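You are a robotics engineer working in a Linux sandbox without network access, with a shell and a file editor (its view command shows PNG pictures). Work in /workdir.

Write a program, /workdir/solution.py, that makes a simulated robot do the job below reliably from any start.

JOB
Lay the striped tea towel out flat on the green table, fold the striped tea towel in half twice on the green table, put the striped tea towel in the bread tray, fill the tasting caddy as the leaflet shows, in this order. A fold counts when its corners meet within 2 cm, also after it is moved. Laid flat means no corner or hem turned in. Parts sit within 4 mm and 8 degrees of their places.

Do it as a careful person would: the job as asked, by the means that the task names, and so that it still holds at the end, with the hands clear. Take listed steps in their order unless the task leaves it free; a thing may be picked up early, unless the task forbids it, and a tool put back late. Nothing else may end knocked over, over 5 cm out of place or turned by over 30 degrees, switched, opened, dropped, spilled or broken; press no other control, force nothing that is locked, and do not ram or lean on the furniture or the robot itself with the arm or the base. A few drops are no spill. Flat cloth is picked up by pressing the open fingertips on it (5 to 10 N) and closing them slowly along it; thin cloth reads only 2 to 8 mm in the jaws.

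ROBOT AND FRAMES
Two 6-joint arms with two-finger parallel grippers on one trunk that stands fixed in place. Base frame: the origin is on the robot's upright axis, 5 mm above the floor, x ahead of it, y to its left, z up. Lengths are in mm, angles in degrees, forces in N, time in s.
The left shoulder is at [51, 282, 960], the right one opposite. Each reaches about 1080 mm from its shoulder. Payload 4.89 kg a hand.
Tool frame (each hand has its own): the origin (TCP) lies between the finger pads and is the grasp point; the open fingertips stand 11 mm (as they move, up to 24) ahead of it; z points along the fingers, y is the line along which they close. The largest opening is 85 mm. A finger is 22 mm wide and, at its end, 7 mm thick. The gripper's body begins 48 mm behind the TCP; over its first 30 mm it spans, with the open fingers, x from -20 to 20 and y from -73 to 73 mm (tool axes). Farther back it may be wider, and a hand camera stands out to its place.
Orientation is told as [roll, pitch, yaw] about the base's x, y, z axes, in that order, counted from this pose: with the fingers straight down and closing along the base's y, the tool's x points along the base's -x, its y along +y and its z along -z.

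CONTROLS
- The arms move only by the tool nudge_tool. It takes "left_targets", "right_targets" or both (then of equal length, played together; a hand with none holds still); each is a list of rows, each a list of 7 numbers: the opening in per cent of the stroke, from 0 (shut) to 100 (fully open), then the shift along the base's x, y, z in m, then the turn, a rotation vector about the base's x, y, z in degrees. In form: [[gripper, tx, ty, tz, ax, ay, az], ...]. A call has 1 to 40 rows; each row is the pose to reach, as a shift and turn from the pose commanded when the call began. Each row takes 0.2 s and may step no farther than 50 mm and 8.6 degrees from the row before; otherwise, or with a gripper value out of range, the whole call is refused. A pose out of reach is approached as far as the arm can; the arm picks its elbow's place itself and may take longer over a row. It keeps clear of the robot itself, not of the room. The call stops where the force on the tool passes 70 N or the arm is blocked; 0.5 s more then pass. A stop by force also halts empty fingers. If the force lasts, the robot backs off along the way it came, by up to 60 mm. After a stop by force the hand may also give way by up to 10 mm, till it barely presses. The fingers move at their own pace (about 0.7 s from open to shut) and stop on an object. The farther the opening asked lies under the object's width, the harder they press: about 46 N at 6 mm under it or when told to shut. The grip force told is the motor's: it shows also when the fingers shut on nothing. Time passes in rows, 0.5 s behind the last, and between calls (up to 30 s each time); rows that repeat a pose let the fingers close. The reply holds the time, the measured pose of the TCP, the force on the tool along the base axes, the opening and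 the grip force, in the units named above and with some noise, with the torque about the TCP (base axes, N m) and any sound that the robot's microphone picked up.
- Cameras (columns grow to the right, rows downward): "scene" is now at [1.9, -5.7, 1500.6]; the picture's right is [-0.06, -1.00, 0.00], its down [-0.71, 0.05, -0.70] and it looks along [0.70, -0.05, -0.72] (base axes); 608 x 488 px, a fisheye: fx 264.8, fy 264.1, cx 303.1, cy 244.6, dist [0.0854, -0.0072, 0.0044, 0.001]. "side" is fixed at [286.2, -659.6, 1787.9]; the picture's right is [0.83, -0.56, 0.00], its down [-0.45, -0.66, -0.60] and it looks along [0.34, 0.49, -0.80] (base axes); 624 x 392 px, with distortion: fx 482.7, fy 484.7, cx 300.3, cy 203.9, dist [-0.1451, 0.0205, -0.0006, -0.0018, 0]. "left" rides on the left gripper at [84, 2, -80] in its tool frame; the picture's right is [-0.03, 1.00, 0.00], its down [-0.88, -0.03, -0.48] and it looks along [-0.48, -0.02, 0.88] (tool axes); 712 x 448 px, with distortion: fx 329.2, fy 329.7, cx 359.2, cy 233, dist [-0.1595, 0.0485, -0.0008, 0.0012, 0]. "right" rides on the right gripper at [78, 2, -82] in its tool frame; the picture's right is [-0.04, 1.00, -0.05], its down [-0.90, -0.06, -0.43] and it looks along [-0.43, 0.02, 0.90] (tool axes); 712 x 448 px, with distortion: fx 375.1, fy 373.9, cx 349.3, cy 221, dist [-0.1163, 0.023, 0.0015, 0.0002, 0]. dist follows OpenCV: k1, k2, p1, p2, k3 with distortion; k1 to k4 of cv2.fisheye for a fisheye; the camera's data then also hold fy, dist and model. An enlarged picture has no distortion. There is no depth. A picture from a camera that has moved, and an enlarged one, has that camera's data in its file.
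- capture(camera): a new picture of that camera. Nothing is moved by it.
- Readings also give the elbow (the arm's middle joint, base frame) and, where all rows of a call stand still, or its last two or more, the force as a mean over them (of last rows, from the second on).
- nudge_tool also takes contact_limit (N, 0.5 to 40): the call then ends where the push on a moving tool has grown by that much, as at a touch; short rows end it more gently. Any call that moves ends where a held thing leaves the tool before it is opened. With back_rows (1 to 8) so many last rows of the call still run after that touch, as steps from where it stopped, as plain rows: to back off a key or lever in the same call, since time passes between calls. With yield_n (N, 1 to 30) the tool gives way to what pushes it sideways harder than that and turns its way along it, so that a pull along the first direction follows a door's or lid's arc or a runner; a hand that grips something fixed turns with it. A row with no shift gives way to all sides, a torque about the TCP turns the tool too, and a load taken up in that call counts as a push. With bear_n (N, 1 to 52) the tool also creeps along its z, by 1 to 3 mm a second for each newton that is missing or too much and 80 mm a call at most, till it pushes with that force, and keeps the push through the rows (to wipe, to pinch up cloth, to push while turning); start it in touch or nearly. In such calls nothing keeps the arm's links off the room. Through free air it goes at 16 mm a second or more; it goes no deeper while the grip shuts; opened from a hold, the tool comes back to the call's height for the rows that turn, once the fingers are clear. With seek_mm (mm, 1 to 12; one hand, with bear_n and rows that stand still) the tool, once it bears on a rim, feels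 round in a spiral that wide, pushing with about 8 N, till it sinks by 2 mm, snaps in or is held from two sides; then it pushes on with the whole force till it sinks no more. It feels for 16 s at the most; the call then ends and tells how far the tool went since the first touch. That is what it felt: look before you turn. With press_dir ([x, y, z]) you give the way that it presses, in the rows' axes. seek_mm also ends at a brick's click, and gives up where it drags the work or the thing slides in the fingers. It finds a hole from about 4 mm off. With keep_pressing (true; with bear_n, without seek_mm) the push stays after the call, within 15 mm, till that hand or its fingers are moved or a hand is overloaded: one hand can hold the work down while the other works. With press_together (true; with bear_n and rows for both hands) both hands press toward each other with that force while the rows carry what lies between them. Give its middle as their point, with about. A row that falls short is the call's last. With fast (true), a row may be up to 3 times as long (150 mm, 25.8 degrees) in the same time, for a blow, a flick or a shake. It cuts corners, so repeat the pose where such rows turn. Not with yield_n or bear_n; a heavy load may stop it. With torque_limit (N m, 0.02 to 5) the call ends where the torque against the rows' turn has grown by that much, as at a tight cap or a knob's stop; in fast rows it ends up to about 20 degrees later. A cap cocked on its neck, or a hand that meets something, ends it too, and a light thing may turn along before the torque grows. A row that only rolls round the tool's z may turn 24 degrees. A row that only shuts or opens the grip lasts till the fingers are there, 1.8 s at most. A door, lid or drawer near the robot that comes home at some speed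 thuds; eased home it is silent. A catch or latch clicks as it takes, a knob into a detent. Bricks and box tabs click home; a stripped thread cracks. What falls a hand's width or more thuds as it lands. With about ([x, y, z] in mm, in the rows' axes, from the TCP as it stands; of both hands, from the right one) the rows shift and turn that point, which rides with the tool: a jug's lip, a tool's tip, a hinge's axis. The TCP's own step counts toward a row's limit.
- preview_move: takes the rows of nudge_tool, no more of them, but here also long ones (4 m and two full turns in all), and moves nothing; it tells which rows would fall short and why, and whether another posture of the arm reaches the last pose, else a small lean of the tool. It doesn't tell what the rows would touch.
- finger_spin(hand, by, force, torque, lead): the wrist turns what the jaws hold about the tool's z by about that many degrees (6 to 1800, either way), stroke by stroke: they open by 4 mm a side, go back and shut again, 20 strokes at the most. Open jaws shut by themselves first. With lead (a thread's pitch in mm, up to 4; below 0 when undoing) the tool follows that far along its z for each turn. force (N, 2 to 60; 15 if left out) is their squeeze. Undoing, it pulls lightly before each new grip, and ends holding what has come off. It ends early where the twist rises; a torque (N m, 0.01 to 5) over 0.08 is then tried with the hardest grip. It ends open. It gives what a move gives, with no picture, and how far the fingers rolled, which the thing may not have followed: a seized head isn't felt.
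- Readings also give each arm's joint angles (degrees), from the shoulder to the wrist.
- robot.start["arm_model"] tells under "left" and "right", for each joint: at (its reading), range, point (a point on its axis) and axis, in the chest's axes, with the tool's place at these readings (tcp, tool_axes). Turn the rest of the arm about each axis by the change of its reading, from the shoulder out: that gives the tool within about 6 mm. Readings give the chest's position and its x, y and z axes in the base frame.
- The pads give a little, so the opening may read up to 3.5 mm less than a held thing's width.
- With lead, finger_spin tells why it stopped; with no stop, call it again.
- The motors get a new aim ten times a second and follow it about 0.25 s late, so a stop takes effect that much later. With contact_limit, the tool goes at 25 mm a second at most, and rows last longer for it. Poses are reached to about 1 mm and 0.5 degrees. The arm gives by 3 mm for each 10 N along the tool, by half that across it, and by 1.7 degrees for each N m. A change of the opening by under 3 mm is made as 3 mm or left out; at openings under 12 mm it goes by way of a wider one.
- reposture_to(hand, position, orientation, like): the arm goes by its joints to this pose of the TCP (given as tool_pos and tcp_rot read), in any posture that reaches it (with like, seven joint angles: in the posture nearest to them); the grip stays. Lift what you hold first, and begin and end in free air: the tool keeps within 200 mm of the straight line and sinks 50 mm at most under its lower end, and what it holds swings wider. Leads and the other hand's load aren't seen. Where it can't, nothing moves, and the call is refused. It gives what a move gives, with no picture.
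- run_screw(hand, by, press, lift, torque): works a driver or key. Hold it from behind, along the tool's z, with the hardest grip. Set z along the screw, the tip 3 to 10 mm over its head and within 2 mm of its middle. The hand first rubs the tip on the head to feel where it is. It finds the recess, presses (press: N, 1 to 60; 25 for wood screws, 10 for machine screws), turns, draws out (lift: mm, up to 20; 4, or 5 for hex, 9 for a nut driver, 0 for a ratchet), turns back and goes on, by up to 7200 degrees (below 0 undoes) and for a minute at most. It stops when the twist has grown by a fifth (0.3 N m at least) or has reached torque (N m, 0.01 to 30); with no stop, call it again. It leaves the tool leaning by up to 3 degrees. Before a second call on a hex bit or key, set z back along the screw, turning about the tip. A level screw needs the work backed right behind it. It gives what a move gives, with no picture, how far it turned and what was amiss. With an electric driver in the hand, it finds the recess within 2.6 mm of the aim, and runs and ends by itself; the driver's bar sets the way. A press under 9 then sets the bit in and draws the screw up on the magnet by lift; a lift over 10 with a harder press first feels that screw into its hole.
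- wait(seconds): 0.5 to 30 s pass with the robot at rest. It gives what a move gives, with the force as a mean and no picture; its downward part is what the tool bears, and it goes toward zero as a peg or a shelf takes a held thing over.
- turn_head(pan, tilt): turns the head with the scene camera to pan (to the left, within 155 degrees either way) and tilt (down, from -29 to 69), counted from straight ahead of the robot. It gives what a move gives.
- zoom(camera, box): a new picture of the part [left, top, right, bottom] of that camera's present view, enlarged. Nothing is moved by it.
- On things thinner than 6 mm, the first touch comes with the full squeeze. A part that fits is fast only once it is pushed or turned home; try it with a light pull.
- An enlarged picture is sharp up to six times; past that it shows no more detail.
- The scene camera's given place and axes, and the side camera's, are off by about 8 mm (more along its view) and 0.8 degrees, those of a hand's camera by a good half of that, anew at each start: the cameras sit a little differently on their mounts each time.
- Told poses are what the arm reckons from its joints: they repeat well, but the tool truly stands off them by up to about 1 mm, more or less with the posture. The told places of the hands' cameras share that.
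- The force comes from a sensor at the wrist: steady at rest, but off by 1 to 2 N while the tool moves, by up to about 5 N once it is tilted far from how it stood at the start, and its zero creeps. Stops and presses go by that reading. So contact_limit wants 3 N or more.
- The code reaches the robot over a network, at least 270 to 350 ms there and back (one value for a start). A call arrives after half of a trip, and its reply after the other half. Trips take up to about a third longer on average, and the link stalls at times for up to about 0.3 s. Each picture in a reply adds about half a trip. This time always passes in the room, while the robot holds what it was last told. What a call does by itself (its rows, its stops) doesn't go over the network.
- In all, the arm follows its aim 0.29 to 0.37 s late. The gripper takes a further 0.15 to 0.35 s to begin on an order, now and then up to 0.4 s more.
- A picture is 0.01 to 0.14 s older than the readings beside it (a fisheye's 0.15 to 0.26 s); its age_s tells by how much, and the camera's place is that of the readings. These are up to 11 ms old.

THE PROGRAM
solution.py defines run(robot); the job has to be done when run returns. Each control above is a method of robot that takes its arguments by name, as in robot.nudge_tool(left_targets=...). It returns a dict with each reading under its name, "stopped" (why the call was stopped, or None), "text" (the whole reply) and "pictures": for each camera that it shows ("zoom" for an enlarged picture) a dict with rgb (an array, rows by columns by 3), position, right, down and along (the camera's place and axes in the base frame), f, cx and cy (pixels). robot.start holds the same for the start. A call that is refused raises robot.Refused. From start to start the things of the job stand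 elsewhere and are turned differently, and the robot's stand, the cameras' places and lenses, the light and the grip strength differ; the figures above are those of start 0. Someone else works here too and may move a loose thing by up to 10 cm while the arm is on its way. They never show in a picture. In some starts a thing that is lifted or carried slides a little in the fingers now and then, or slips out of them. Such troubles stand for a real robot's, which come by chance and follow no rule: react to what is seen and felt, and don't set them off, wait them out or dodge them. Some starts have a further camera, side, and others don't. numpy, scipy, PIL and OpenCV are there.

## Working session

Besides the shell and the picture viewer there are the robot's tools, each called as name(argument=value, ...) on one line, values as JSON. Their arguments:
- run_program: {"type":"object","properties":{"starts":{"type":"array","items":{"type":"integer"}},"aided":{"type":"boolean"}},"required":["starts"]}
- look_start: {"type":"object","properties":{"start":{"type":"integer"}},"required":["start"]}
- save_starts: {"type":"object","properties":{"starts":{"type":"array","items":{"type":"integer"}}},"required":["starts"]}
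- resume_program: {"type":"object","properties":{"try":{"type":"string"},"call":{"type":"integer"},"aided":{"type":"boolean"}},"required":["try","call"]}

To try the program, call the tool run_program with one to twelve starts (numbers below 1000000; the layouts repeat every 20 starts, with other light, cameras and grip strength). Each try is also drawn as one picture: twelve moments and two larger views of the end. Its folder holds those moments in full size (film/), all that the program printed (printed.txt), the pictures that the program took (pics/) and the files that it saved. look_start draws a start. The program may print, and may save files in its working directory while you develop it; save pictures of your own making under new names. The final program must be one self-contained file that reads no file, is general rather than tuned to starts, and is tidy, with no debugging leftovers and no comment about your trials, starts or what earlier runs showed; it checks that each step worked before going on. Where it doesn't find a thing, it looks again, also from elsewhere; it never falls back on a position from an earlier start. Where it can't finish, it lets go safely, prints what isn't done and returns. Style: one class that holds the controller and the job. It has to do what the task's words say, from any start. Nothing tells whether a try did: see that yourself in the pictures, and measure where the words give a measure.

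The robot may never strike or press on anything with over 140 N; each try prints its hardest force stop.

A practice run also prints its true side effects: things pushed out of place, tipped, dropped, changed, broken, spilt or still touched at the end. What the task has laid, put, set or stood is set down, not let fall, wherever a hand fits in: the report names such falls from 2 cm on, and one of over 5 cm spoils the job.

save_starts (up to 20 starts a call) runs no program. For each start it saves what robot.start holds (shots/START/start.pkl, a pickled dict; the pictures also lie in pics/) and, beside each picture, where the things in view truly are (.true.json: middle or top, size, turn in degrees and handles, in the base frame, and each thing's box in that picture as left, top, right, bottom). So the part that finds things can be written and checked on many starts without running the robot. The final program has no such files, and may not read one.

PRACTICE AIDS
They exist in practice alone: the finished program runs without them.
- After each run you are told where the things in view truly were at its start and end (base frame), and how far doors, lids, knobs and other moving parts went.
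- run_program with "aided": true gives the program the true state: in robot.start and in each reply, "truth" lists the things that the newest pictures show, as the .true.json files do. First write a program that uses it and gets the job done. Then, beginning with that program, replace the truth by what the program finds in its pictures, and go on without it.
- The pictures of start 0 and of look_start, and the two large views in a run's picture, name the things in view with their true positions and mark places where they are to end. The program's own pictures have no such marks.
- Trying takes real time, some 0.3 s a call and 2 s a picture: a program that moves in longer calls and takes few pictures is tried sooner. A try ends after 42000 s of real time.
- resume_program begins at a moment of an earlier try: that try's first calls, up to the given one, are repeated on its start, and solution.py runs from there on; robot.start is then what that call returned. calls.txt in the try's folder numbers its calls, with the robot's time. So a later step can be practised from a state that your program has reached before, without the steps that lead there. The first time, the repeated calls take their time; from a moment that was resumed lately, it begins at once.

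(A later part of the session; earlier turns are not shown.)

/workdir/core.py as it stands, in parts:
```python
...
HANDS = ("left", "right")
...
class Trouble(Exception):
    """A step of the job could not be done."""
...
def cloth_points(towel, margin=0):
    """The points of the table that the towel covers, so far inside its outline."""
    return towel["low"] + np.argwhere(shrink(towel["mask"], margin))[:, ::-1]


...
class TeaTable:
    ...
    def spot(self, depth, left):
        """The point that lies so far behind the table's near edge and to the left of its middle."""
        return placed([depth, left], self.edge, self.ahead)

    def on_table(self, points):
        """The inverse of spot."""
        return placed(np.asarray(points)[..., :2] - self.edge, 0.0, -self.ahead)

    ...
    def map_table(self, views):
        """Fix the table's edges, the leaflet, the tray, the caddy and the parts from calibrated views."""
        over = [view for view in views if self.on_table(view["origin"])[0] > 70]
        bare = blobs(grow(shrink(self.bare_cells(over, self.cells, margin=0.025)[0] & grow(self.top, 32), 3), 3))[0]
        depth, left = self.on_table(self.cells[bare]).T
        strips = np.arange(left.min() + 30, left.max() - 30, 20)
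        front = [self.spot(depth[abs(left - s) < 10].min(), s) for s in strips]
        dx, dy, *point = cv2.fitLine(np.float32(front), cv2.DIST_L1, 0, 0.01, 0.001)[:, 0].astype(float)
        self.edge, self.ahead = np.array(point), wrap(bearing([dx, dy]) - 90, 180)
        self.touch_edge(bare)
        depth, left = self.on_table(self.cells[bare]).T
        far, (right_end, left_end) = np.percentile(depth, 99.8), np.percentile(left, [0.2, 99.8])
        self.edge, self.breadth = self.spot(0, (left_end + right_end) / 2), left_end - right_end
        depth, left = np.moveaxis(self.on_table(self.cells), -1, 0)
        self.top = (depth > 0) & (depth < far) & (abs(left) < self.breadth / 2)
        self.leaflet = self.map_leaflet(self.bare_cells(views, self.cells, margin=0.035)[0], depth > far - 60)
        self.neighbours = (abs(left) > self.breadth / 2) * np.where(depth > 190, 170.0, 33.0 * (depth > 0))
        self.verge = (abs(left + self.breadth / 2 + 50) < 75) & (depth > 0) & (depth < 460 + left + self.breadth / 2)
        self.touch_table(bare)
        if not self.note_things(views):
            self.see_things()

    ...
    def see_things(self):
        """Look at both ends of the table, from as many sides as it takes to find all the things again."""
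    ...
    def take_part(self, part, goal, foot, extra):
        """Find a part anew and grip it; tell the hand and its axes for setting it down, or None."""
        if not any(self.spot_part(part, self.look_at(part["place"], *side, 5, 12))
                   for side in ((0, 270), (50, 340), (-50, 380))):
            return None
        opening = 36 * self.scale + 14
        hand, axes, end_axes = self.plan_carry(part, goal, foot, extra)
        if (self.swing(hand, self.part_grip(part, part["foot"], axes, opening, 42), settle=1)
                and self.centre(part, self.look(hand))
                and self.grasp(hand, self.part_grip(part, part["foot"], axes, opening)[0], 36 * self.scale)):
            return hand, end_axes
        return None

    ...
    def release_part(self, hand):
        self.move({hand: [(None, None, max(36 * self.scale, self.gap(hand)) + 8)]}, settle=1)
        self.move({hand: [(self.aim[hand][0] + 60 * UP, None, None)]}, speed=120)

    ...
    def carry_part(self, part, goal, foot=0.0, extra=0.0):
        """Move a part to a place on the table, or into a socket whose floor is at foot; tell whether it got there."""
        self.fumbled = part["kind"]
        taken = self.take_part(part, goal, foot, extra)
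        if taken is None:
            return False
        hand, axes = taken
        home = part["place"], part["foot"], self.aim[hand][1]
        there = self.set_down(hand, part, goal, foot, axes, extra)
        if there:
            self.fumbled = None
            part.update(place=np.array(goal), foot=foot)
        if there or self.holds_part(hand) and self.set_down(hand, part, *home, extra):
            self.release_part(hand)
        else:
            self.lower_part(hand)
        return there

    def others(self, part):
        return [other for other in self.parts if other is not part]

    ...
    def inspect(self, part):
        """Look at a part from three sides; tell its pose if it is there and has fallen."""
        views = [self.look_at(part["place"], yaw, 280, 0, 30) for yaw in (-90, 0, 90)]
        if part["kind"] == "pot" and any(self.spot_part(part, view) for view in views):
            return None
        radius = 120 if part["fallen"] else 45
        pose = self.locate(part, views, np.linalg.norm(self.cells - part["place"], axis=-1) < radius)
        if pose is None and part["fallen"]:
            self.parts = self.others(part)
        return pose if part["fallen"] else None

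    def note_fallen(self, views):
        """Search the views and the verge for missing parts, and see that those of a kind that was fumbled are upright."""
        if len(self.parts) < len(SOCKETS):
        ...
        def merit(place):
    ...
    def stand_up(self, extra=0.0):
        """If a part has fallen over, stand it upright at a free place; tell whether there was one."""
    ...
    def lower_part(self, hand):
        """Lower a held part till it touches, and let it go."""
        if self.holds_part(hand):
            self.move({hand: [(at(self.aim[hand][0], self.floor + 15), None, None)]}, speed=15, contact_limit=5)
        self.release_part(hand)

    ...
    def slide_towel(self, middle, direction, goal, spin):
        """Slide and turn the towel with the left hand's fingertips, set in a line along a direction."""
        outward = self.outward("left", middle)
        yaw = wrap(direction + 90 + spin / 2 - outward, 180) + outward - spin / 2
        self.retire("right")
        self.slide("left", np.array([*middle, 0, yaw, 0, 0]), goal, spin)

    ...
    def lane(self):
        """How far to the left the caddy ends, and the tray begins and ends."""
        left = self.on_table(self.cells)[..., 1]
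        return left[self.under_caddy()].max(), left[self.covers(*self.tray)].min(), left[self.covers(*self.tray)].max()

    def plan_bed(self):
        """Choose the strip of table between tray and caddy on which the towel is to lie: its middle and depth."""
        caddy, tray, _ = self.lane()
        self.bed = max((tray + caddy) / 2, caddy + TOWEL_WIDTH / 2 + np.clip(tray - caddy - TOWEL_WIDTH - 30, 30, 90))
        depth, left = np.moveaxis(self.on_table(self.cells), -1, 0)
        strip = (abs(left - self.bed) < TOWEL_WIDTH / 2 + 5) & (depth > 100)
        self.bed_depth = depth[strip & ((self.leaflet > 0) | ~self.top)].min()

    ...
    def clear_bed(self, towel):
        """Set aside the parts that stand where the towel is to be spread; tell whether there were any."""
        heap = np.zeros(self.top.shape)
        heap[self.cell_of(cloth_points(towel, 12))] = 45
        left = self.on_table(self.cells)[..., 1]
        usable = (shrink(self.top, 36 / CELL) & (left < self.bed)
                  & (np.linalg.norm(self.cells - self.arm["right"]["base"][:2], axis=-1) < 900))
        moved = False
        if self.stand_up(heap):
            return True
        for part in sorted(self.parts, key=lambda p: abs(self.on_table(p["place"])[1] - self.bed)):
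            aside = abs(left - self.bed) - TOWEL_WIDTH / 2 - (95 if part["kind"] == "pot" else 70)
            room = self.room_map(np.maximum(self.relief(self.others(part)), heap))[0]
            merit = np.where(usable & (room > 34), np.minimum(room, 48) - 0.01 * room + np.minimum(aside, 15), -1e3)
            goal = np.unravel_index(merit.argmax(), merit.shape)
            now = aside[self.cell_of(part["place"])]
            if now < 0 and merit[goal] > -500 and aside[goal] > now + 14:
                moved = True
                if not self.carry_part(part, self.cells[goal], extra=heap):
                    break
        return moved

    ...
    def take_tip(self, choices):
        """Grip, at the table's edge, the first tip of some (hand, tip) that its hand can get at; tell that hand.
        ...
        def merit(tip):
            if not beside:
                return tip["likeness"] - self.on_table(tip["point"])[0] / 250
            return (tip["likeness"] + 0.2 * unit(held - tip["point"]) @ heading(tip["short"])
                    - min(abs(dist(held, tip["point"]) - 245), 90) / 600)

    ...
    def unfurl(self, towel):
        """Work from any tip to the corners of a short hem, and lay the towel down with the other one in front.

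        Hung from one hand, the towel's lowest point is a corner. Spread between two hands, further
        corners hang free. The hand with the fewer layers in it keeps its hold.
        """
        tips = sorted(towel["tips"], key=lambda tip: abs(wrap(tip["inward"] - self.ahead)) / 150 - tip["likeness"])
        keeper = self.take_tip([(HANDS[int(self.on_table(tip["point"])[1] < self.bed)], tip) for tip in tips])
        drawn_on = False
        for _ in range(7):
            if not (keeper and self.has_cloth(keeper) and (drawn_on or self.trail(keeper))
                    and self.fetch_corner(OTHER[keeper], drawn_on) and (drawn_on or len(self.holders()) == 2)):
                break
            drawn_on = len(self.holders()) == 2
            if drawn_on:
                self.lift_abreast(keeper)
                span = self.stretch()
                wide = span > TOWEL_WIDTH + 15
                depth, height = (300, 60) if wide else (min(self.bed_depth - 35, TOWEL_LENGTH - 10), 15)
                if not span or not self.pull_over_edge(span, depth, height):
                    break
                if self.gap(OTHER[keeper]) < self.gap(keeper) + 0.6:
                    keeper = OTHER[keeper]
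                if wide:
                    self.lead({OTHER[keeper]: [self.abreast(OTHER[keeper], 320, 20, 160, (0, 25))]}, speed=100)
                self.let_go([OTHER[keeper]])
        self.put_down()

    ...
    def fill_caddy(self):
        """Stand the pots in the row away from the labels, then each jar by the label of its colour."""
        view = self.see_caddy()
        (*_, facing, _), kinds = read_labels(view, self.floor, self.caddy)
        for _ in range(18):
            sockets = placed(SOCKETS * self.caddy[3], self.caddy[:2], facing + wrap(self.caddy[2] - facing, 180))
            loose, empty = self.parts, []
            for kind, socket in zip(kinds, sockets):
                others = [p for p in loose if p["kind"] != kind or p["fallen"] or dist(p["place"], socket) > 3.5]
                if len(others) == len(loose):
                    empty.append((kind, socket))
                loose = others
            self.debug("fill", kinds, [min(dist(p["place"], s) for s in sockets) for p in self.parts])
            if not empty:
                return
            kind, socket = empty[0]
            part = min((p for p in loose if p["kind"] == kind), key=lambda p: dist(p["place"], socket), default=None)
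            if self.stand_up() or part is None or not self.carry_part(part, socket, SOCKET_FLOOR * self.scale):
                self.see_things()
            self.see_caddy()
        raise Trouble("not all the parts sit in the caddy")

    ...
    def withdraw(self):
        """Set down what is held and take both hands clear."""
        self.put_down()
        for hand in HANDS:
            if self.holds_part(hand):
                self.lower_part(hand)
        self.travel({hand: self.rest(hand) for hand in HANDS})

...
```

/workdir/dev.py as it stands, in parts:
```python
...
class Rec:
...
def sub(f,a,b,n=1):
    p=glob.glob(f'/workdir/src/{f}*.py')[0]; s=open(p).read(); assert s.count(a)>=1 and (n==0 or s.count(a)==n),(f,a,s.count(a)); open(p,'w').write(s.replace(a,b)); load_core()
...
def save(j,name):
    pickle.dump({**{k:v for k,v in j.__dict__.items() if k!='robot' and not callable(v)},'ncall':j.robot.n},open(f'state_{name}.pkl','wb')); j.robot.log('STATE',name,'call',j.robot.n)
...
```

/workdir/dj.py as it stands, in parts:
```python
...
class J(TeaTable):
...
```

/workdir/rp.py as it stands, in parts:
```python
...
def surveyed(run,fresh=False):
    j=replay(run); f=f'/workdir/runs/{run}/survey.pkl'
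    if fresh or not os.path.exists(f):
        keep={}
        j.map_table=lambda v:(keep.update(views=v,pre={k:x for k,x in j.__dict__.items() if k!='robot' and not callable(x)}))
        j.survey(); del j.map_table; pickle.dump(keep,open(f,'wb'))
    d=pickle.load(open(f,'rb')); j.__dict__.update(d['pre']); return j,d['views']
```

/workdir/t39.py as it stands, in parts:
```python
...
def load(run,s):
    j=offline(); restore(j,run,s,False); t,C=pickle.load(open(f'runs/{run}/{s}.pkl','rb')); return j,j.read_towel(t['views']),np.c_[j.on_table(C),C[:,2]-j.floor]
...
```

```bash
cd /workdir && sed -n '1,/def fill_caddy/p' src/s_fold.py
```

```text
    # ------------------------------------------------------------ folding

    def halve(self, towel):
        """Lift the towel by its middle line, so that the halves hang together, and draw them onto the table."""
        corners = self.spread_corners(towel)
        crease = unit(corners[0] + corners[3] - corners[1] - corners[2])
        holds = self.plan_pinch([(hem_point(towel, corners.mean(axis=0), way) - 22 * way, bearing(-way))
                                 for way in (crease, -crease)], strict=3)
        if not holds:
            return
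        self.hover(holds)
        if self.bare_cells([self.look("left")], cloth_points(towel, 8)[None, ::20], NAP)[0].mean() > 0.05:
            return
        lacking = holds
        for attempt in range(3):
            self.pinch(lacking, PINCH + 5 * attempt)
            self.debug("pinched", [self.gap(hand) for hand in HANDS])
            lacking = {hand: holds[hand] for hand in holds if not self.has_cloth(hand) or self.gap(hand) < 0.9}
            if not lacking:
                break
        left, right = holds["left"][:2], holds["right"][:2]
        middle, spin = (left + right) / 2, wrap(self.ahead + 90 - bearing(left - right))
        hang, before, back = dist(corners[0], corners[3]) / 2, self.spot(-45, self.bed), -heading(self.ahead)
        up = [(middle + share * (before - middle), hang + 50, share * spin, 0 * back) for share in np.linspace(0, 1, 5)]
        down = [(self.spot(depth, self.bed), height, spin, lean * back)
                for depth, height, lean in ((40, 45, 16), (hang, 22, 40), (hang + 30, 4, 40))]
        if (len(self.holders()) == 2 and self.carry_line(holds, up[0], speed=80, settle=1) and self.debug("up") is None
                and self.carry_line(holds, *up[1:], (before, 70, spin, 0 * back), speed=110, settle=2)
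                and self.carry_line(holds, *down, speed=90, settle=1)):
            self.let_go(HANDS, 22.0)
        self.put_down()

    def quarter_turn(self, towel, spin):
        """Turn the folded towel, which lies crossways, where it has the most room; tell how it lies then."""
        room = self.room_map(self.relief(self.parts))[0]
        goal = max((self.spot(160, self.bed + aside) for aside in sorted(range(-40, 41, 5), key=abs)),
                   key=lambda place: min(room[self.cell_of(place)], 200))
        for _ in range(3):
            corners = self.corners_of(towel)
            depth, width = side_lengths(corners).mean(axis=1)
            if depth > width:
                break
            angle = bearing(corners[0] + corners[3] - corners[1] - corners[2]) - 90
            spots = np.outer([1, -1], [np.copysign(depth / 2 - 28, spin), 76])
            strokes = [placed(spots, corners.mean(axis=0), angle),
                       *(placed(spots, goal, turned) for turned in np.linspace(angle, self.ahead + spin, 6))]
            self.rub(dict(zip(HANDS, np.swapaxes(strokes, 0, 1))), self.ahead + spin - angle)
            towel = self.see_towel(130.0)
        return towel

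    def take_end(self, towel, grips, overhang):
        """Slide the near end of the folded towel over the table's edge and grip all its layers.

        Each hand grips at a share of that end, counted from the left. Tell where the near and the far
        corners then lie on the table, the left ones first.
        """
        lengths = side_lengths(self.corners_of(towel))[0]
        for attempt in range(7):
            corners = self.on_table(self.corners_of(towel))
            fars = corners[[3, 2]]
            nears = np.array([far + length * unit(near - far) for near, far, length in zip(corners, fars, lengths)])
            near, far = nears.mean(axis=0), fars.mean(axis=0)
            self.debug("ends", nears.ravel(), fars.ravel())
            if max(abs(near[0] + overhang), abs(bearing(far - near))) > 3 + attempt:
                self.slide_towel(self.spot(*(near + far) / 2), self.ahead + bearing(far - near),
                                 self.spot(lengths.mean() / 2 - overhang, self.bed), -bearing(far - near))
            elif self.take_overhang({hand: np.interp(share, [0, 1], nears[:, 1]) for hand, share in grips.items()}):
                self.debug("pinched", [self.gap(hand) for hand in grips])
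                return nears, fars
            else:
                self.let_go(grips)
            towel = self.see_towel(130.0)
        raise Trouble("the folded towel could not be gripped")

    def hem_shift(self, view, left, right):
        """How far beyond its former corners a view shows the left part of the far hem."""
        along = unit(right - left)
        bare = self.bare_cells([view], left + grid((-15, 10), (30, 60)) @ [across(along), along], NAP)[0]
        return max(np.median(np.argmax(bare, axis=1)) - 15, 0)

    def turn_over(self, towel):
        """Take the near end of the once folded towel and lay it, in a slack arc, on the far end."""
        tracks, ends, ahead = {}, {}, heading(self.ahead)
        nears, fars = self.take_end(towel, {"left": 0.12, "right": 0.88}, OVERHANG)
        aside = (fars - nears)[:, 1] @ [0.7, 0.3] + 5
        for hand, near, far in zip(HANDS, nears[:, 0], fars[:, 0]):
            start = self.hold(hand)
            depth, left = self.on_table(start)
            ends[hand] = np.r_[self.spot(far - (depth - near), left + aside), 9, start[3], -EDGE_LEAN * ahead]
            tracks[hand] = [raised(start + share * (ends[hand] - start), rise * (far - near))
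                            for share, rise in ((0.15, 0.17), (0.5, 0.35), (0.85, 0.17))]
        self.lead(tracks, speed=70, settle=1)
        slid = self.hem_shift(self.look("left"), *(self.spot(*far) for far in fars))
        self.debug("aloft", slid)
        self.lead({hand: [end + [*slid * ahead, 0, 0, 0, 0]] for hand, end in ends.items()}, speed=70, settle=1)
        self.debug("down", [self.gap(hand) for hand in HANDS])
        self.let_go(HANDS, 22.0)

    def misfit(self, towel, depth, width):
        """By how much the folded towel's outline is off the size that it has where its edges meet."""
        excess = np.sort(cv2.minAreaRect(outline(towel["mask"]))[1]) - [depth, width]
        self.debug("folded", excess, depth, width)
        return abs(excess).max()

    def hem_falls_short(self, towel):
        """Whether the upper half's hem shows as a line on the halved towel, well behind the lower half's."""
        left, right = self.corners_of(towel)[:2]
        along = unit(right - left)
        strip = at(left + grid((5, 5), (48, dist(left, right) - 5)) @ [across(along), along], self.floor + NAP)
        images, seen = zip(*(sample(view, strip) for view in towel["views"]))
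        edges = [abs(cv2.Sobel(shades(image)[..., 0], cv2.CV_32F, 1, 0) / 4).clip(0, 0.2) for image in images]
        edge = np.average(edges, axis=0, weights=[shrink(part, 3) + 1e-3 for part in seen])
        edge = np.pad(edge - ndimage.median_filter(edge, (1, 15)), ((0, 0), (20, 0)))
        rows = np.arange(len(edge))
        clarity = max(edge[rows, np.rint(np.linspace(*ends, len(rows))).astype(int) + 15].mean()
                      for ends in itertools.product(range(-14, 42), repeat=2) if max(ends) > 12)
        self.debug("top hem", 1000 * clarity)
        return clarity > 0.037

    def fold_twice(self, towel, tolerance):
        """Halve the towel's length, then its width; tell how it lies then, or None if its edges do not meet."""
        length = (side_lengths(self.spread_corners(towel)).max(axis=1) * [1, TOWEL_SHAPE]).max()
        width = length / TOWEL_SHAPE
        for _ in range(3):
            self.halve(towel)
            towel = self.draw_clear(self.see_towel(130.0))
            if not self.is_spread(towel, 1.2):
                break
        if self.misfit(towel, length / 2, width) > tolerance or self.hem_falls_short(towel):
            return None
        self.turn_over(self.quarter_turn(towel, -90))
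        towel = self.see_towel(130.0)
        return None if self.misfit(towel, width / 2, length / 2) > tolerance else towel

    # ------------------------------------------------------------ into the tray

    def follow_tray(self, view):
        """Find the tray again by its rim, whatever lies in it; tell whether it has moved."""
        signs = np.ones(self.top.shape, np.float32)
        for height in (TRAY_FLOOR, TRAY_HEIGHT):
            image, seen = sample(view, at(self.cells, self.floor + height))
            tint = shades(image) - view["table"]
            signs = np.minimum(signs, seen * (is_wood(tint).astype(np.float32) - is_table(tint)))
        middle, angle, *sides = self.tray
        near, fits = np.linalg.norm(self.cells - middle, axis=-1) < 120, []
        for spin in range(-30, 31, 2):
            shape = np.all(2 * abs(placed(grid((-200, -200), (201, 201), CELL), 0.0, -angle - spin)) < sides, axis=-1)
            match = near * cv2.filter2D(signs, -1, 2.0 * shape - grow(shape, 5) - shrink(shape, 5))
            fits.append((match.max(), spin, self.cells[np.unravel_index(match.argmax(), match.shape)]))
        clarity, spin, place = max(fits)
        self.debug("rim", clarity, spin, place - middle)
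        moved = clarity > 1200 and max(dist(place, middle), 2 * abs(spin)) > 10
        if moved:
            self.tray = (place, angle + spin, *sides)
        return moved

    def put_in_tray(self, towel):
        """Let the folded towel hang beyond the tray and draw it in over the far rim; tell whether it lies inside."""
        nears, fars = self.take_end(self.quarter_turn(towel, 90), {"left": PACKET_GRIP}, OVERHANG + 4)
        self.debug("taken")
        holds, length, way = {"left": self.hold("left")}, (fars - nears)[:, 0].mean(), heading(self.ahead)
        hang, aside, spin = length - OVERHANG, (0.5 - PACKET_GRIP) * dist(*nears), 0.0
        for _ in range(3):
            start = self.hold("left")[:2]
            self.carry_line(holds, (start + 60 * way, 100, spin, EDGE_LEAN * way),
                            (start + 100 * way, hang + 60, spin, 25 * way), speed=80, settle=1)
            for _ in range(3):
                middle, angle, room, _ = self.tray
                spin = wrap(angle - self.ahead, 180)
                way = heading(self.ahead + spin)
                rim = middle + (room / 2 - 5) * way + aside * across(way)
                end = min(room - 50, (room + length) / 2 - 19)
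                self.carry_line(holds, (rim + 45 * way, hang + 60, spin, 25 * way), speed=100, settle=2)
                self.travel({"right": self.vantage("right", middle, self.ahead + 90, 400, -15, 46)}, settle=1)
                if not self.follow_tray(self.look("right")):
                    break
            inward = [(rim - inside * way, height, spin, EDGE_LEAN * way)
                      for inside, height in ((0.25 * hang, 0.8 * hang), (0.7 * hang, 85), (end - 15, 55), (end, 22))]
            kept = (self.has_cloth("left")
                    and self.carry_line(holds, (rim + 45 * way, hang + 4, spin, 25 * way), speed=100, settle=1)
                    and self.carry_line(holds, *inward, speed=70, settle=1))
            if not kept or not self.follow_tray(self.look("right")):
                break
        self.let_go(["left"], 18.0)
        return self.lies_in_tray(length)

    def cloth_by_tray(self):
        """Look down on the tray; tell the map's cells under the largest piece of cloth in or around it."""
        middle = self.tray[0]
        self.swing("left", self.vantage("left", middle, self.outward("left", middle), 400, 12, 12), settle=1)
        view = self.look("left")
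        self.follow_tray(view)
        image, seen = sample(view, at(self.cells, self.floor + TRAY_FLOOR + NAP))
        tint = shades(image) - view["table"]
        near = self.top & ~grow(self.leaflet > 0, 8) & (np.linalg.norm(self.cells - middle, axis=-1) < 330)
        white = seen & near & ~is_wood(tint) & ~is_table(tint)
        return next(iter(blobs(shrink(grow(shrink(white, 2), 7), 5), 300)), np.zeros_like(white))

    def lies_in_tray(self, length):
        """Whether an oblong of cloth of this length shows inside the tray's rim."""
        cloth = self.cloth_by_tray()
        if not cloth.any():
            return False
        seen = CELL * max(cv2.minAreaRect(outline(cloth))[1])
        inside = shrink(self.covers(*self.tray), 2)[cloth].mean()
        self.debug("tray", seen - length, inside)
        return abs(seen - length) < 30 and CELL ** 2 * cloth.sum() > 0.5 * length ** 2 and inside > 0.97

    def fetch_back(self):
        """Pinch up the towel if it lies in or around the tray, and lay it on the bed."""
        for attempt in range(3):
            depth = ndimage.distance_transform_edt(self.cloth_by_tray())
            places = self.cells[depth > 3][np.argsort(-depth[depth > 3])]
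            plans = (self.plan_pinch([(place, self.ahead + 60 * attempt)], ["left"]) for place in places[::40][:15])
            holds = next(filter(None, plans), None)
            if not holds:
                return
            self.hover(holds)
            if self.pinch(holds, PINCH + 10):
                self.facing["left"] = holds["left"][3] - self.ahead
                self.lead({"left": [raised(holds["left"], 350)]}, speed=120)
                self.put_down()
                return
            self.let_go(holds)

    # ------------------------------------------------------------ the caddy

    def see_caddy(self):
        """Look down on the caddy, note where it and the parts stand, and tell the view."""
        for yaw, height in ((0, 310), (40, 340), (-40, 360), (70, 380)):
            middle = self.caddy[:2]
            self.swing("right", self.vantage("right", middle, self.outward("right", middle) + yaw, height, 10), settle=2)
            view = self.look("right")
            fit, clarity = fit_caddy(view, self.floor, self.caddy)
            self.debug("caddy", fit - self.caddy, clarity)
            if clarity < CADDY_CLARITY or dist(fit[:2], middle) > 3:
                fit = next(iter(self.caddies([view], middle - 230, middle + 230)), None)
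            if fit is not None:
                self.caddy = fit
                self.note_parts([view], middle - 260, middle + 260)
                for part in self.parts:
                    if part["foot"]:
                        self.centre(part, view)
                return view
        raise Trouble("the caddy was not found")

    def fill_caddy(self):
```

```bash
cd /workdir && python3 - <<'E'
from dev import *
sub('r_towel','''        keeper = self.take_tip([(HANDS[int(self.on_table(tip["point"])[1] < self.bed)], tip) for tip in tips])
        drawn_on = False
''','''        misses, drawn_on = self.misses, False
        keeper = self.take_tip([(HANDS[int(self.on_table(tip["point"])[1] < self.bed)], tip) for tip in tips])
        if not keeper and self.misses == misses:
            self.slide_towel(cloth_points(towel).mean(axis=0), self.ahead, self.spot(170, self.bed), 30)
''')
sub('r_towel','''        left = self.on_table(self.cells)[..., 1]
        usable =''','''        depth, left = np.moveaxis(self.on_table(self.cells), -1, 0)
        usable =''')
sub('r_towel','''            goal = np.unravel_index(merit.argmax(), merit.shape)
''','''            goal = np.unravel_index((merit + 0.02 * np.minimum(depth, 110)).argmax(), merit.shape)
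''')
sub('s_fold','''        for _ in range(18):
''','''        searches = 0
        for _ in range(18):
''')
sub('s_fold','''            if self.stand_up() or part is None''','''            searches = searches + 1 if part is None else 0
            if searches > 3:
                raise Trouble(f"a {kind} part was not found")
            if self.stand_up() or part is None''')
E
sed -n 325,345p runs/074_start115/calls.txt | cut -c1-170; grep -n "left the tool" runs/074_start117/calls.txt | cut -c1-200; ls runs/074_start115 runs/074_start117; cat exp.py | head -20; sed -n 1,60p dev.py
```

```text
325 934.7 s nudge_tool
326 937.5 s nudge_tool
327 939.3 s nudge_tool
328 941.0 s nudge_tool
329 944.0 s nudge_tool
330 944.5 s capture
331 947.9 s nudge_tool
332 948.4 s capture
333 951.0 s nudge_tool
334 951.4 s capture
335 954.3 s nudge_tool
336 957.3 s nudge_tool
337 959.6 s nudge_tool
338 961.5 s nudge_tool
339 963.3 s nudge_tool
340 968.9 s nudge_tool
341 969.3 s capture
342 969.9 s capture
343 975.0 s nudge_tool
344 975.5 s capture
345 976.1 s capture
runs/074_start115:
calls.txt
film
film.png
pics
printed.txt
solution.py
survey.pkl

runs/074_start117:
calls.txt
film
film.png
pics
printed.txt
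solution.py
survey.pkl
from dj import *
def tools(j):
    way=heading(j.ahead)
    def H(h,d,z,span,lean=0,yaw=None): return np.array([*j.spot(d,j.bed+SIDE[h]*span/2),z,j.hold(h)[3] if yaw is None else j.ahead+yaw*SIDE[h],*lean*way])
    def go(*S,**o): return j.lead({h:[H(h,*s) for s in S] for h in HANDS},**o)
    return go
def snap(j,name,hands=HANDS):
    for h in hands:
        j.nsee+=1; cv2.imwrite(f'see{j.nsee:02d}_{name}{h[0]}.png',j.robot.capture(camera=h)['pictures'][h]['rgb'][100:,130:580,::-1])
    if j.C() is not None: j.robot.log('TC',name,tc(j))
def fold(j,starts,ends,inset=8.,side=30.,tilt=45.,beyond=0.,drop=10.,pics=True):
    ways=[unit(e-s) for s,e in zip(starts,ends)]
    holds=take(j,starts,ways,inset,side)
    tracks={}
    for (hand,hold),end,other,way in zip(holds.items(),ends,ends[::-1],ways):
        goal=np.array([*end+(beyond-inset)*way+side*unit(other-end),drop,hold[3],*-tilt*way])
        narrow=np.r_[10*unit(other-end),0,0,0,0]
        rise=dist(goal[:2],hold[:2])*np.eye(6)[2]
        tracks[hand]=[hold+share*(goal-hold)+height*rise+narrow*(share<1) for share,height in ((0.06,0.08),(0.5,0.47),(0.92,0.08),(1,0))]
    j.lead({h:tracks[h][:2] for h in HANDS},speed=90); j.debug('up')
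"""development helpers: recorder, loader"""
import pickle,glob,json,time,os,sys,cv2,numpy as np
def load_core():
    ns={}
    for f in sorted(glob.glob('/workdir/src/*.py')): pass
    src=''.join(open(f).read() for f in sorted(glob.glob('/workdir/src/*.py')))
    open('/workdir/core.py','w').write(src)
class Rec:
    def __init__(s,robot):
        s._r=robot; s.start=dict(robot.start); s.Refused=robot.Refused; s.n=0; s.t0=time.time()
        if 'arm_model' not in s.start: s.start['arm_model']=pickle.load(open('/workdir/shots/0/start.pkl','rb'))['arm_model']
        s.truth=s.start.get('truth'); s.f=open('log.txt','a'); s.npic=0
        if 'left_tool_pos' not in s.start: s.start.update(robot.wait(seconds=0.5)); s.n+=1
        if not all(h in s.start.get('pictures',{}) for h in ('left','right')):
            s.start['pictures']={h:robot.capture(camera=h)['pictures'][h] for h in ('left','right')}; s.n+=2
    def log(s,*a):
        with np.printoptions(precision=1,suppress=True,linewidth=200): print(*a,file=s.f,flush=True)
    def thing(s,name): return [t for t in s.truth if name in t['name']]
    def __getattr__(s,name):
        def call(**kw):
            t=time.time(); r=getattr(s._r,name)(**kw); s.n+=1
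            if r.get('truth'): s.truth=r['truth']
            m=f"#{s.n} {name} t={r.get('clock')} real={time.time()-s.t0:.0f}"
            if name=='nudge_tool':
                for h in ('left','right'):
                    if h+'_targets' in kw: m+=f" {h[0].upper()}[{len(kw[h+'_targets'])}] {r[h+'_tool_pos']} {[round(x) for x in r[h+'_tcp_rot']]} F{r[h+'_wrist_force']} g{r[h+'_finger_gap']}"
                m+=' '+str({k:v for k,v in kw.items() if 'targets' not in k} or '')
                if r['stopped']: m+=' STOP '+r['stopped'][:90]
                extra=[l for l in r['text'].split('\n') if not l.startswith(('left_','right_','clock','chest','head','left joints','right joints')) and l.strip() and l not in (r['stopped'] or '')]
                if extra and not r['stopped']: m+=' TXT '+' | '.join(extra)[:200]
            elif name in('capture','zoom'):
                m+=f" {kw['camera']} pic{s.npic}"; s.npic+=1
                if r.get('truth') and s.thing('towel'): T=s.thing('towel')[0]; m+=f" TRUE {np.array(T['own_corners']).astype(int).tolist()} open {T['lies_open']} top {T['top_z']}"
            s.log(m)
            with open('replies.pkl','ab') as f: pickle.dump((name,kw,{**r,'pictures':{c:{**p,'rgb':cv2.imencode('.png',p['rgb'],[cv2.IMWRITE_PNG_COMPRESSION,1])[1]} for c,p in r.get('pictures',{}).items()}}),f)
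            return r
        return call
def pics(run):
    out=[]
    for f in sorted(glob.glob(run+'/pics/*.png'),key=lambda f:int(os.path.basename(f).split('_')[0])):
        if os.path.basename(f).startswith('000'): continue
        out.append(f)
    return out
def pic(f):
    p=json.load(open(f[:-4]+'.json')); p['rgb']=cv2.imread(f)[...,::-1].copy(); return p
def replies(run):
    out=[]
    with open(run+'/replies.pkl','rb') as f:
        while True:
            try: out.append(pickle.load(f))
            except EOFError: return out
def sheet(name,ims,cols,rgb=True):
    H=max(i.shape[0] for i in ims); W=max(i.shape[1] for i in ims)
    ims=[np.dstack([i]*3) if i.ndim==2 else i for i in ims]
    ims=[np.pad(i,((0,H-i.shape[0]+2),(0,W-i.shape[1]+2),(0,0))) for i in ims]
    ims+=[ims[0]*0]*(-len(ims)%cols)
    im=np.vstack([np.hstack(ims[i:i+cols]) for i in range(0,len(ims),cols)]).astype(np.uint8)
    cv2.imwrite(name,im[...,::-1] if rgb else im)
def label(im,t,p=(4,16)):
    im=np.ascontiguousarray(im); cv2.putText(im,str(t),p,0,.55,(255,0,255),2); return im
```

```bash
cd /workdir && python3 - <<'E'
from rp import *
j,views=surveyed('074_start115'); j.see_things=lambda:None; j.map_table(views); del j.see_things; j.plan_bed()
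pickle.dump({k:v for k,v in j.__dict__.items() if k not in('robot','state','aim','opening')},open('s115.pkl','wb')); print(j.parts)
E
cat > solution.py <<'E'
import sys; sys.path.insert(0,"/workdir")
from dj import *
def run(robot):
    r=Rec(robot); j=J(r); j.__dict__.update(pickle.load(open('/workdir/s115.pkl','rb')))
    j.done=3; j.fumbled='pot'
    try:
        j.release_part('right'); j.see_things(); j.fill_caddy()
    finally: save(j,'end'); j.withdraw()
E
```

```text
[{'kind': 'pot', 'place': array([ 681.27808864, -279.61507625]), 'foot': np.float64(0.0), 'fallen': False}, {'kind': 'pot', 'place': array([ 912.824552  , -278.86743608]), 'foot': np.float64(0.0), 'fallen': False}, {'kind': 'pot', 'place': array([ 611.79341303, -151.59029995]), 'foot': np.float64(0.0), 'fallen': False}, {'kind': 'red', 'place': array([ 905.86031549, -387.1916084 ]), 'foot': np.float64(0.0), 'fallen': False}, {'kind': 'orange', 'place': array([ 773.61992444, -126.7187812 ]), 'foot': np.float64(0.0), 'fallen': False}, {'kind': 'purple', 'place': array([ 596.77933666, -292.26761021]), 'foot': np.float64(0.0), 'fallen': False}]
```

resume_program(try="074_start115", call=337)

```text
start 115: the program crashed; ended at 3078 s after 797 calls; force stops 0; side effects: none; picture: runs/080_start115/film.png
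truly, at the start (base frame, mm): striped tea towel middle [772.0, -7.0, 764.0], its own corners [[893.0, -10.0, 746.0], [808.0, 34.0, 746.0], [624.0, -47.0, 746.0], [756.0, 28.0, 794.0]], 20% lying open; green table top [872.0, -2.0, 745.0], turned -95.0 degrees; bread tray top [780.0, 226.0, 750.0], turned -98.0 degrees; strawberry jam jar middle [909.0, -389.0, 765.0], turned 171.0 degrees; spoon pot middle [613.0, -152.0, 767.0], turned 173.0 degrees; marmalade jar middle [774.0, -129.0, 765.0], turned -171.0 degrees; spoon pot middle [914.0, -280.0, 767.0], turned 154.0 degrees; blueberry jam jar middle [597.0, -292.0, 765.0], turned 172.0 degrees; spoon pot middle [682.0, -280.0, 767.0], turned 176.0 degrees; bread tray middle [780.0, 226.0, 760.0], turned -98.0 degrees; plain mini bagel middle [588.0, -493.0, 755.0], turned -148.0 degrees; cocoa mini bagel middle [689.0, -495.0, 755.0], turned -101.0 degrees; tasting caddy middle [787.0, -326.0, 755.0], turned -108.0 degrees; folded yellow t-shirt middle [859.0, 578.0, 794.0]
truly, at the end (base frame, mm): striped tea towel middle [766.0, 248.0, 755.0], its own corners [[678.0, 328.0, 757.0], [680.0, 335.0, 763.0], [673.0, 323.0, 761.0], [682.0, 329.0, 751.0]], 26% lying open; green table top [872.0, -2.0, 745.0], turned -95.0 degrees; bread tray top [782.0, 242.0, 750.0], turned -98.0 degrees; strawberry jam jar middle [909.0, -389.0, 765.0], turned 171.0 degrees; spoon pot middle [596.0, -440.0, 762.0], turned 160.0 degrees; marmalade jar middle [661.0, -363.0, 765.0], turned 132.0 degrees; spoon pot middle [830.0, -284.0, 779.0], turned 154.0 degrees; blueberry jam jar middle [597.0, -292.0, 765.0], turned 172.0 degrees; spoon pot middle [814.0, -334.0, 779.0], turned -150.0 degrees; plain mini bagel middle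 [588.0, -493.0, 755.0], turned -148.0 degrees; green tea mini bagel middle [588.0, -594.0, 755.0], turned 83.0 degrees; collar middle [586.0, -675.0, 753.0], turned -142.0 degrees; cocoa mini bagel middle [689.0, -495.0, 755.0], turned -101.0 degrees; plain mini bagel middle [727.0, -571.0, 755.0], turned -137.0 degrees; dowel middle [839.0, -640.0, 824.0], turned 148.0 degrees; collar middle [562.0, -835.0, 753.0], turned 169.0 degrees
Traceback (most recent call last):
  File "solution.py", line 7, in run
    j.release_part('right'); j.see_things(); j.fill_caddy()
                                             ~~~~~~~~~~~~^^
  File "/workdir/dev.py", line 96, in w
    t=time.process_time(); r=_f(self,*a,**k); self.robot.log('>>',_n,str(short(a))[:420],'=',short(r),f'cpu {time.process_time()-t:.1f}'); return r
                             ~~^^^^^^^^^^^^^
  File "/workdir/core.py", line 2262, in fill_caddy
    raise Trouble("not all the parts sit in the caddy")
core.Trouble: not all the parts sit in the caddy
```

```bash
cd /workdir; head -90 runs/080_start115/log.txt | cut -c1-330 | grep -v "^#.* capture"
```

```text
#3 nudge_tool t=962.8 real=4 R[2] [645.2, -386.9, 868.6] [0, 0, -22] F[1.3, -0.6, 0.2] g42.3 
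#4 nudge_tool t=964.4 real=5 R[3] [645.3, -386.8, 928.6] [0, 0, -22] F[1.4, -0.8, -0.6] g42.3 
#5 nudge_tool t=969.9 real=10 L[22] [855.0, 295.5, 1051.2] [0, 8, -90] F[-0.5, 0.0, 0.2] g85.2 R[22] [805.2, -295.0, 1052.9] [0, 8, 80] F[1.4, -0.5, -0.5] g85.2 
#8 nudge_tool t=976.1 real=16 L[19] [832.5, 299.1, 1051.2] [0, 8, -5] F[0.5, -0.2, 1.6] g85.2 R[19] [776.0, -292.0, 1052.6] [0, 8, -5] F[2.2, -0.6, -0.2] g85.2 
#11 nudge_tool t=982.5 real=22 L[16] [890.6, 289.2, 1011.7] [0, 8, -65] F[0.0, -0.4, 0.6] g85.2 R[16] [905.1, -318.9, 1024.7] [0, -1, 55] F[1.1, 0.1, 0.3] g85.2 
#14 nudge_tool t=988.1 real=29 L[10] [736.3, 302.2, 1011.1] [0, 8, -35] F[0.4, -0.4, 1.2] g85.2 R[10] [682.8, -281.2, 1012.2] [0, 8, 25] F[1.8, -0.3, 0.4] g85.2 
#17 nudge_tool t=996.3 real=37 L[22] [884.4, 307.8, 1011.2] [0, 8, 75] F[-0.7, -0.1, 1.0] g85.2 R[22] [827.7, -303.5, 1012.7] [0, 8, -85] F[0.6, -0.6, 0.9] g85.2 
#20 nudge_tool t=1003.9 real=46 L[17] [479.4, 529.9, 1069.5] [0, 0, 0] F[0.5, -0.6, 0.4] g85.2 
#21 nudge_tool t=1006.8 real=48 R[9] [665.1, -204.0, 943.9] [0, 0, -78] F[2.0, -0.5, 0.9] g85.2 
#23 nudge_tool t=1012.1 real=52 R[18] [605.0, -295.8, 943.2] [0, 0, 13] F[1.7, -0.6, 0.7] g85.2 
#25 nudge_tool t=1017.4 real=57 R[18] [697.9, -354.8, 943.1] [0, 0, 103] F[1.5, -1.0, 0.0] g85.2 
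>> inspect [{'kind': 'pot', 'place': [813.3, -333.3], 'foot': 10.45, 'fallen': False}] = None cpu 0.5
#27 nudge_tool t=1025.5 real=64 R[30] [900.8, -202.6, 943.5] [0, 0, -80] F[1.2, -1.3, 0.4] g85.2 
#29 nudge_tool t=1030.8 real=68 R[18] [836.2, -290.6, 943.2] [0, 0, 9] F[2.3, -0.4, 0.7] g85.2 
#31 nudge_tool t=1036.2 real=73 R[18] [925.2, -355.3, 943.1] [0, 0, 99] F[1.3, -0.7, 0.9] g85.2 
>> inspect [{'kind': 'pot', 'place': [829.8, -283.9], 'foot': 10.45, 'fallen': False}] = None cpu 0.5
#33 nudge_tool t=1044.3 real=80 R[30] [578.5, -81.8, 943.5] [0, 0, -64] F[1.7, -0.5, 0.7] g85.2 
#35 nudge_tool t=1049.5 real=84 R[18] [541.6, -184.3, 943.1] [0, 0, 26] F[1.6, -0.4, 0.2] g85.2 
#37 nudge_tool t=1054.9 real=89 R[18] [645.0, -221.9, 943.8] [0, 0, 116] F[1.5, -0.4, 0.4] g85.2 
>> locate [{'kind': 'pot', 'place': [611.8, -151.6], 'foot': 0.0, 'fallen': False}, ['view', 'view', 'view'], 'arr'] = None cpu 0.4
>> inspect [{'kind': 'pot', 'place': [611.8, -151.6], 'foot': 0.0, 'fallen': False}] = None cpu 1.0
>> see_things [] = None cpu 8.0
#39 nudge_tool t=1061.8 real=95 R[22] [788.8, -326.0, 960.4] [0, 10, 8] F[1.3, -1.0, 0.3] g85.2 
DBG caddy [[-0.3, -0.2, -0.0, -0.0], 1.35]
DBG fill [['pot', 'pot', 'pot', 'red', 'orange', 'purple'], [1.49, 0.96, 203.6, 107.89, 83.85, 167.21]]
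#41 nudge_tool t=1065.6 real=99 R[9] [627.9, -142.9, 926.2] [0, 5, 26] F[1.5, -0.9, 0.2] g85.2 
#43 nudge_tool t=1069.7 real=103 R[11] [611.9, -147.8, 996.6] [0, 5, 76] F[2.6, -0.8, 0.6] g85.2 
#45 nudge_tool t=1075.8 real=107 R[21] [608.0, -148.9, 1036.1] [0, 5, -24] F[1.6, -0.8, 0.8] g85.2 
>> carry_part [{'kind': 'pot', 'place': [611.8, -151.6], 'foot': 0.0, 'fallen': False}, [795.9, -384.7], 10.45] = False cpu 0.6
#47 nudge_tool t=1082.1 real=113 L[22] [855.3, 295.2, 1051.3] [0, 8, -90] F[0.1, -0.7, 1.1] g85.2 R[22] [805.2, -295.6, 1052.5] [0, 8, 80] F[1.5, -0.2, 0.4] g85.2 
#50 nudge_tool t=1088.2 real=119 L[19] [832.8, 299.4, 1051.5] [0, 8, -5] F[-0.7, -0.1, 0.9] g85.2 R[19] [776.9, -292.2, 1052.8] [0, 8, -5] F[1.7, -0.4, 0.2] g85.2 
#53 nudge_tool t=1094.8 real=125 L[16] [890.6, 290.4, 1011.0] [0, 8, -65] F[-0.4, -0.4, 1.9] g85.2 R[16] [905.2, -318.8, 1024.5] [0, -1, 55] F[1.2, -0.7, 0.4] g85.2 
#56 nudge_tool t=1100.5 real=131 L[10] [736.2, 302.1, 1011.4] [0, 8, -35] F[0.2, -0.6, 0.8] g85.2 R[10] [682.9, -280.3, 1012.6] [0, 8, 25] F[2.1, -0.7, 0.1] g85.2 
#59 nudge_tool t=1108.9 real=140 L[22] [884.0, 308.4, 1011.2] [0, 8, 75] F[-1.1, -0.8, 0.9] g85.2 R[22] [827.6, -303.9, 1012.8] [0, 8, -85] F[1.5, -1.2, 0.4] g85.2 
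#62 nudge_tool t=1116.5 real=148 L[17] [479.5, 530.1, 1069.7] [0, 0, 0] F[-0.2, -1.0, 1.3] g85.2 
#63 nudge_tool t=1118.7 real=150 R[5] [804.3, -256.0, 943.4] [0, 0, -83] F[1.7, -0.9, 0.7] g85.2 
#65 nudge_tool t=1124.1 real=155 R[18] [736.3, -341.3, 943.3] [0, 0, 6] F[1.9, -0.6, 0.6] g85.2 
#67 nudge_tool t=1129.4 real=159 R[18] [821.3, -410.7, 943.2] [0, 0, 97] F[2.1, -1.0, 0.8] g85.2 
>> inspect [{'kind': 'pot', 'place': [813.7, -333.3], 'foot': 10.45, 'fallen': False}] = None cpu 0.3
#69 nudge_tool t=1137.6 real=165 R[30] [815.9, -207.4, 943.3] [0, 0, -80] F[2.2, -1.3, 0.7] g85.2 
#71 nudge_tool t=1143.0 real=170 R[18] [752.5, -296.7, 943.1] [0, 0, 10] F[1.0, -0.8, 0.6] g85.2 
#73 nudge_tool t=1148.3 real=174 R[18] [841.8, -359.7, 943.3] [0, 0, 100] F[1.2, -0.7, 0.7] g85.2 
>> inspect [{'kind': 'pot', 'place': [829.7, -283.9], 'foot': 10.45, 'fallen': False}] = None cpu 0.3
#75 nudge_tool t=1156.1 real=180 R[30] [578.9, -81.2, 943.2] [0, 0, -64] F[1.7, -1.5, 0.4] g85.2 
#77 nudge_tool t=1161.4 real=184 R[18] [541.5, -185.1, 943.4] [0, 0, 26] F[1.8, -0.3, 0.5] g85.2 
#79 nudge_tool t=1166.8 real=189 R[18] [644.6, -221.4, 943.1] [0, 0, 116] F[1.5, -0.8, 0.4] g85.2 
>> locate [{'kind': 'pot', 'place': [611.8, -151.6], 'foot': 0.0, 'fallen': False}, ['view', 'view', 'view'], 'arr'] = None cpu 0.3
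>> inspect [{'kind': 'pot', 'place': [611.8, -151.6], 'foot': 0.0, 'fallen': False}] = None cpu 1.0
```

```bash
cd /workdir && python3 - <<'E'
from dev import *
sub('p_parts','''                   for side in ((0, 270), (50, 340), (-50, 380))):
            return None
''','''                   for side in ((0, 270), (50, 340), (-50, 380))):
            self.parts = self.others(part)
            return None
''')
sub('p_parts','''        else:
            self.lower_part(hand)
        return there
''','''        else:
            self.parts = self.others(part)
            self.lower_part(hand)
        return there
''')
s=open('dev.py').read()
s=s.replace("            t=time.time(); r=getattr(s._r,name)(**kw); s.n+=1\n","            if time.time()-s.t0>s.cap: s.cap+=120; raise TimeoutError('dev cap')\n            t=time.time(); r=getattr(s._r,name)(**kw); s.n+=1\n").replace("class Rec:\n","class Rec:\n    cap=1e9\n")
open('dev.py','w').write(s)
E
sed -i 's/^def run/Rec.cap=650\ndef run/' solution.py; cat solution.py
```

```text
import sys; sys.path.insert(0,"/workdir")
from dj import *
Rec.cap=650
def run(robot):
    r=Rec(robot); j=J(r); j.__dict__.update(pickle.load(open('/workdir/s115.pkl','rb')))
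    j.done=3; j.fumbled='pot'
    try:
        j.release_part('right'); j.see_things(); j.fill_caddy()
    finally: save(j,'end'); j.withdraw()
```

resume_program(try="074_start115", call=337)

```text
start 115: the program ran to its end; ended at 1461 s after 193 calls; force stops 0; side effects: none; picture: runs/081_start115/film.png
truly, at the start (base frame, mm): striped tea towel middle [772.0, -7.0, 764.0], its own corners [[893.0, -10.0, 746.0], [808.0, 34.0, 746.0], [624.0, -47.0, 746.0], [756.0, 28.0, 794.0]], 20% lying open; green table top [872.0, -2.0, 745.0], turned -95.0 degrees; bread tray top [780.0, 226.0, 750.0], turned -98.0 degrees; strawberry jam jar middle [909.0, -389.0, 765.0], turned 171.0 degrees; spoon pot middle [613.0, -152.0, 767.0], turned 173.0 degrees; marmalade jar middle [774.0, -129.0, 765.0], turned -171.0 degrees; spoon pot middle [914.0, -280.0, 767.0], turned 154.0 degrees; blueberry jam jar middle [597.0, -292.0, 765.0], turned 172.0 degrees; spoon pot middle [682.0, -280.0, 767.0], turned 176.0 degrees; bread tray middle [780.0, 226.0, 760.0], turned -98.0 degrees; plain mini bagel middle [588.0, -493.0, 755.0], turned -148.0 degrees; cocoa mini bagel middle [689.0, -495.0, 755.0], turned -101.0 degrees; tasting caddy middle [787.0, -326.0, 755.0], turned -108.0 degrees; folded yellow t-shirt middle [859.0, 578.0, 794.0]
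truly, at the end (base frame, mm): striped tea towel middle [766.0, 248.0, 755.0], its own corners [[678.0, 328.0, 757.0], [680.0, 335.0, 763.0], [673.0, 323.0, 761.0], [682.0, 329.0, 751.0]], 26% lying open; green table top [872.0, -2.0, 745.0], turned -95.0 degrees; bread tray top [782.0, 242.0, 750.0], turned -98.0 degrees; strawberry jam jar middle [781.0, -268.0, 776.0], turned -179.0 degrees; spoon pot middle [797.0, -385.0, 779.0], turned -149.0 degrees; marmalade jar middle [765.0, -318.0, 776.0], turned 154.0 degrees; spoon pot middle [831.0, -284.0, 779.0], turned 154.0 degrees; blueberry jam jar middle [748.0, -368.0, 776.0], turned -167.0 degrees; spoon pot middle [815.0, -334.0, 779.0], turned -150.0 degrees; plain mini bagel middle [588.0, -493.0, 755.0], turned -148.0 degrees; green tea mini bagel middle [588.0, -594.0, 755.0], turned 83.0 degrees; collar middle [586.0, -675.0, 753.0], turned -142.0 degrees; cocoa mini bagel middle [689.0, -495.0, 755.0], turned -101.0 degrees; plain mini bagel middle [727.0, -571.0, 755.0], turned -137.0 degrees; dowel middle [839.0, -640.0, 824.0], turned 148.0 degrees; collar middle [562.0, -835.0, 753.0], turned 169.0 degrees
```

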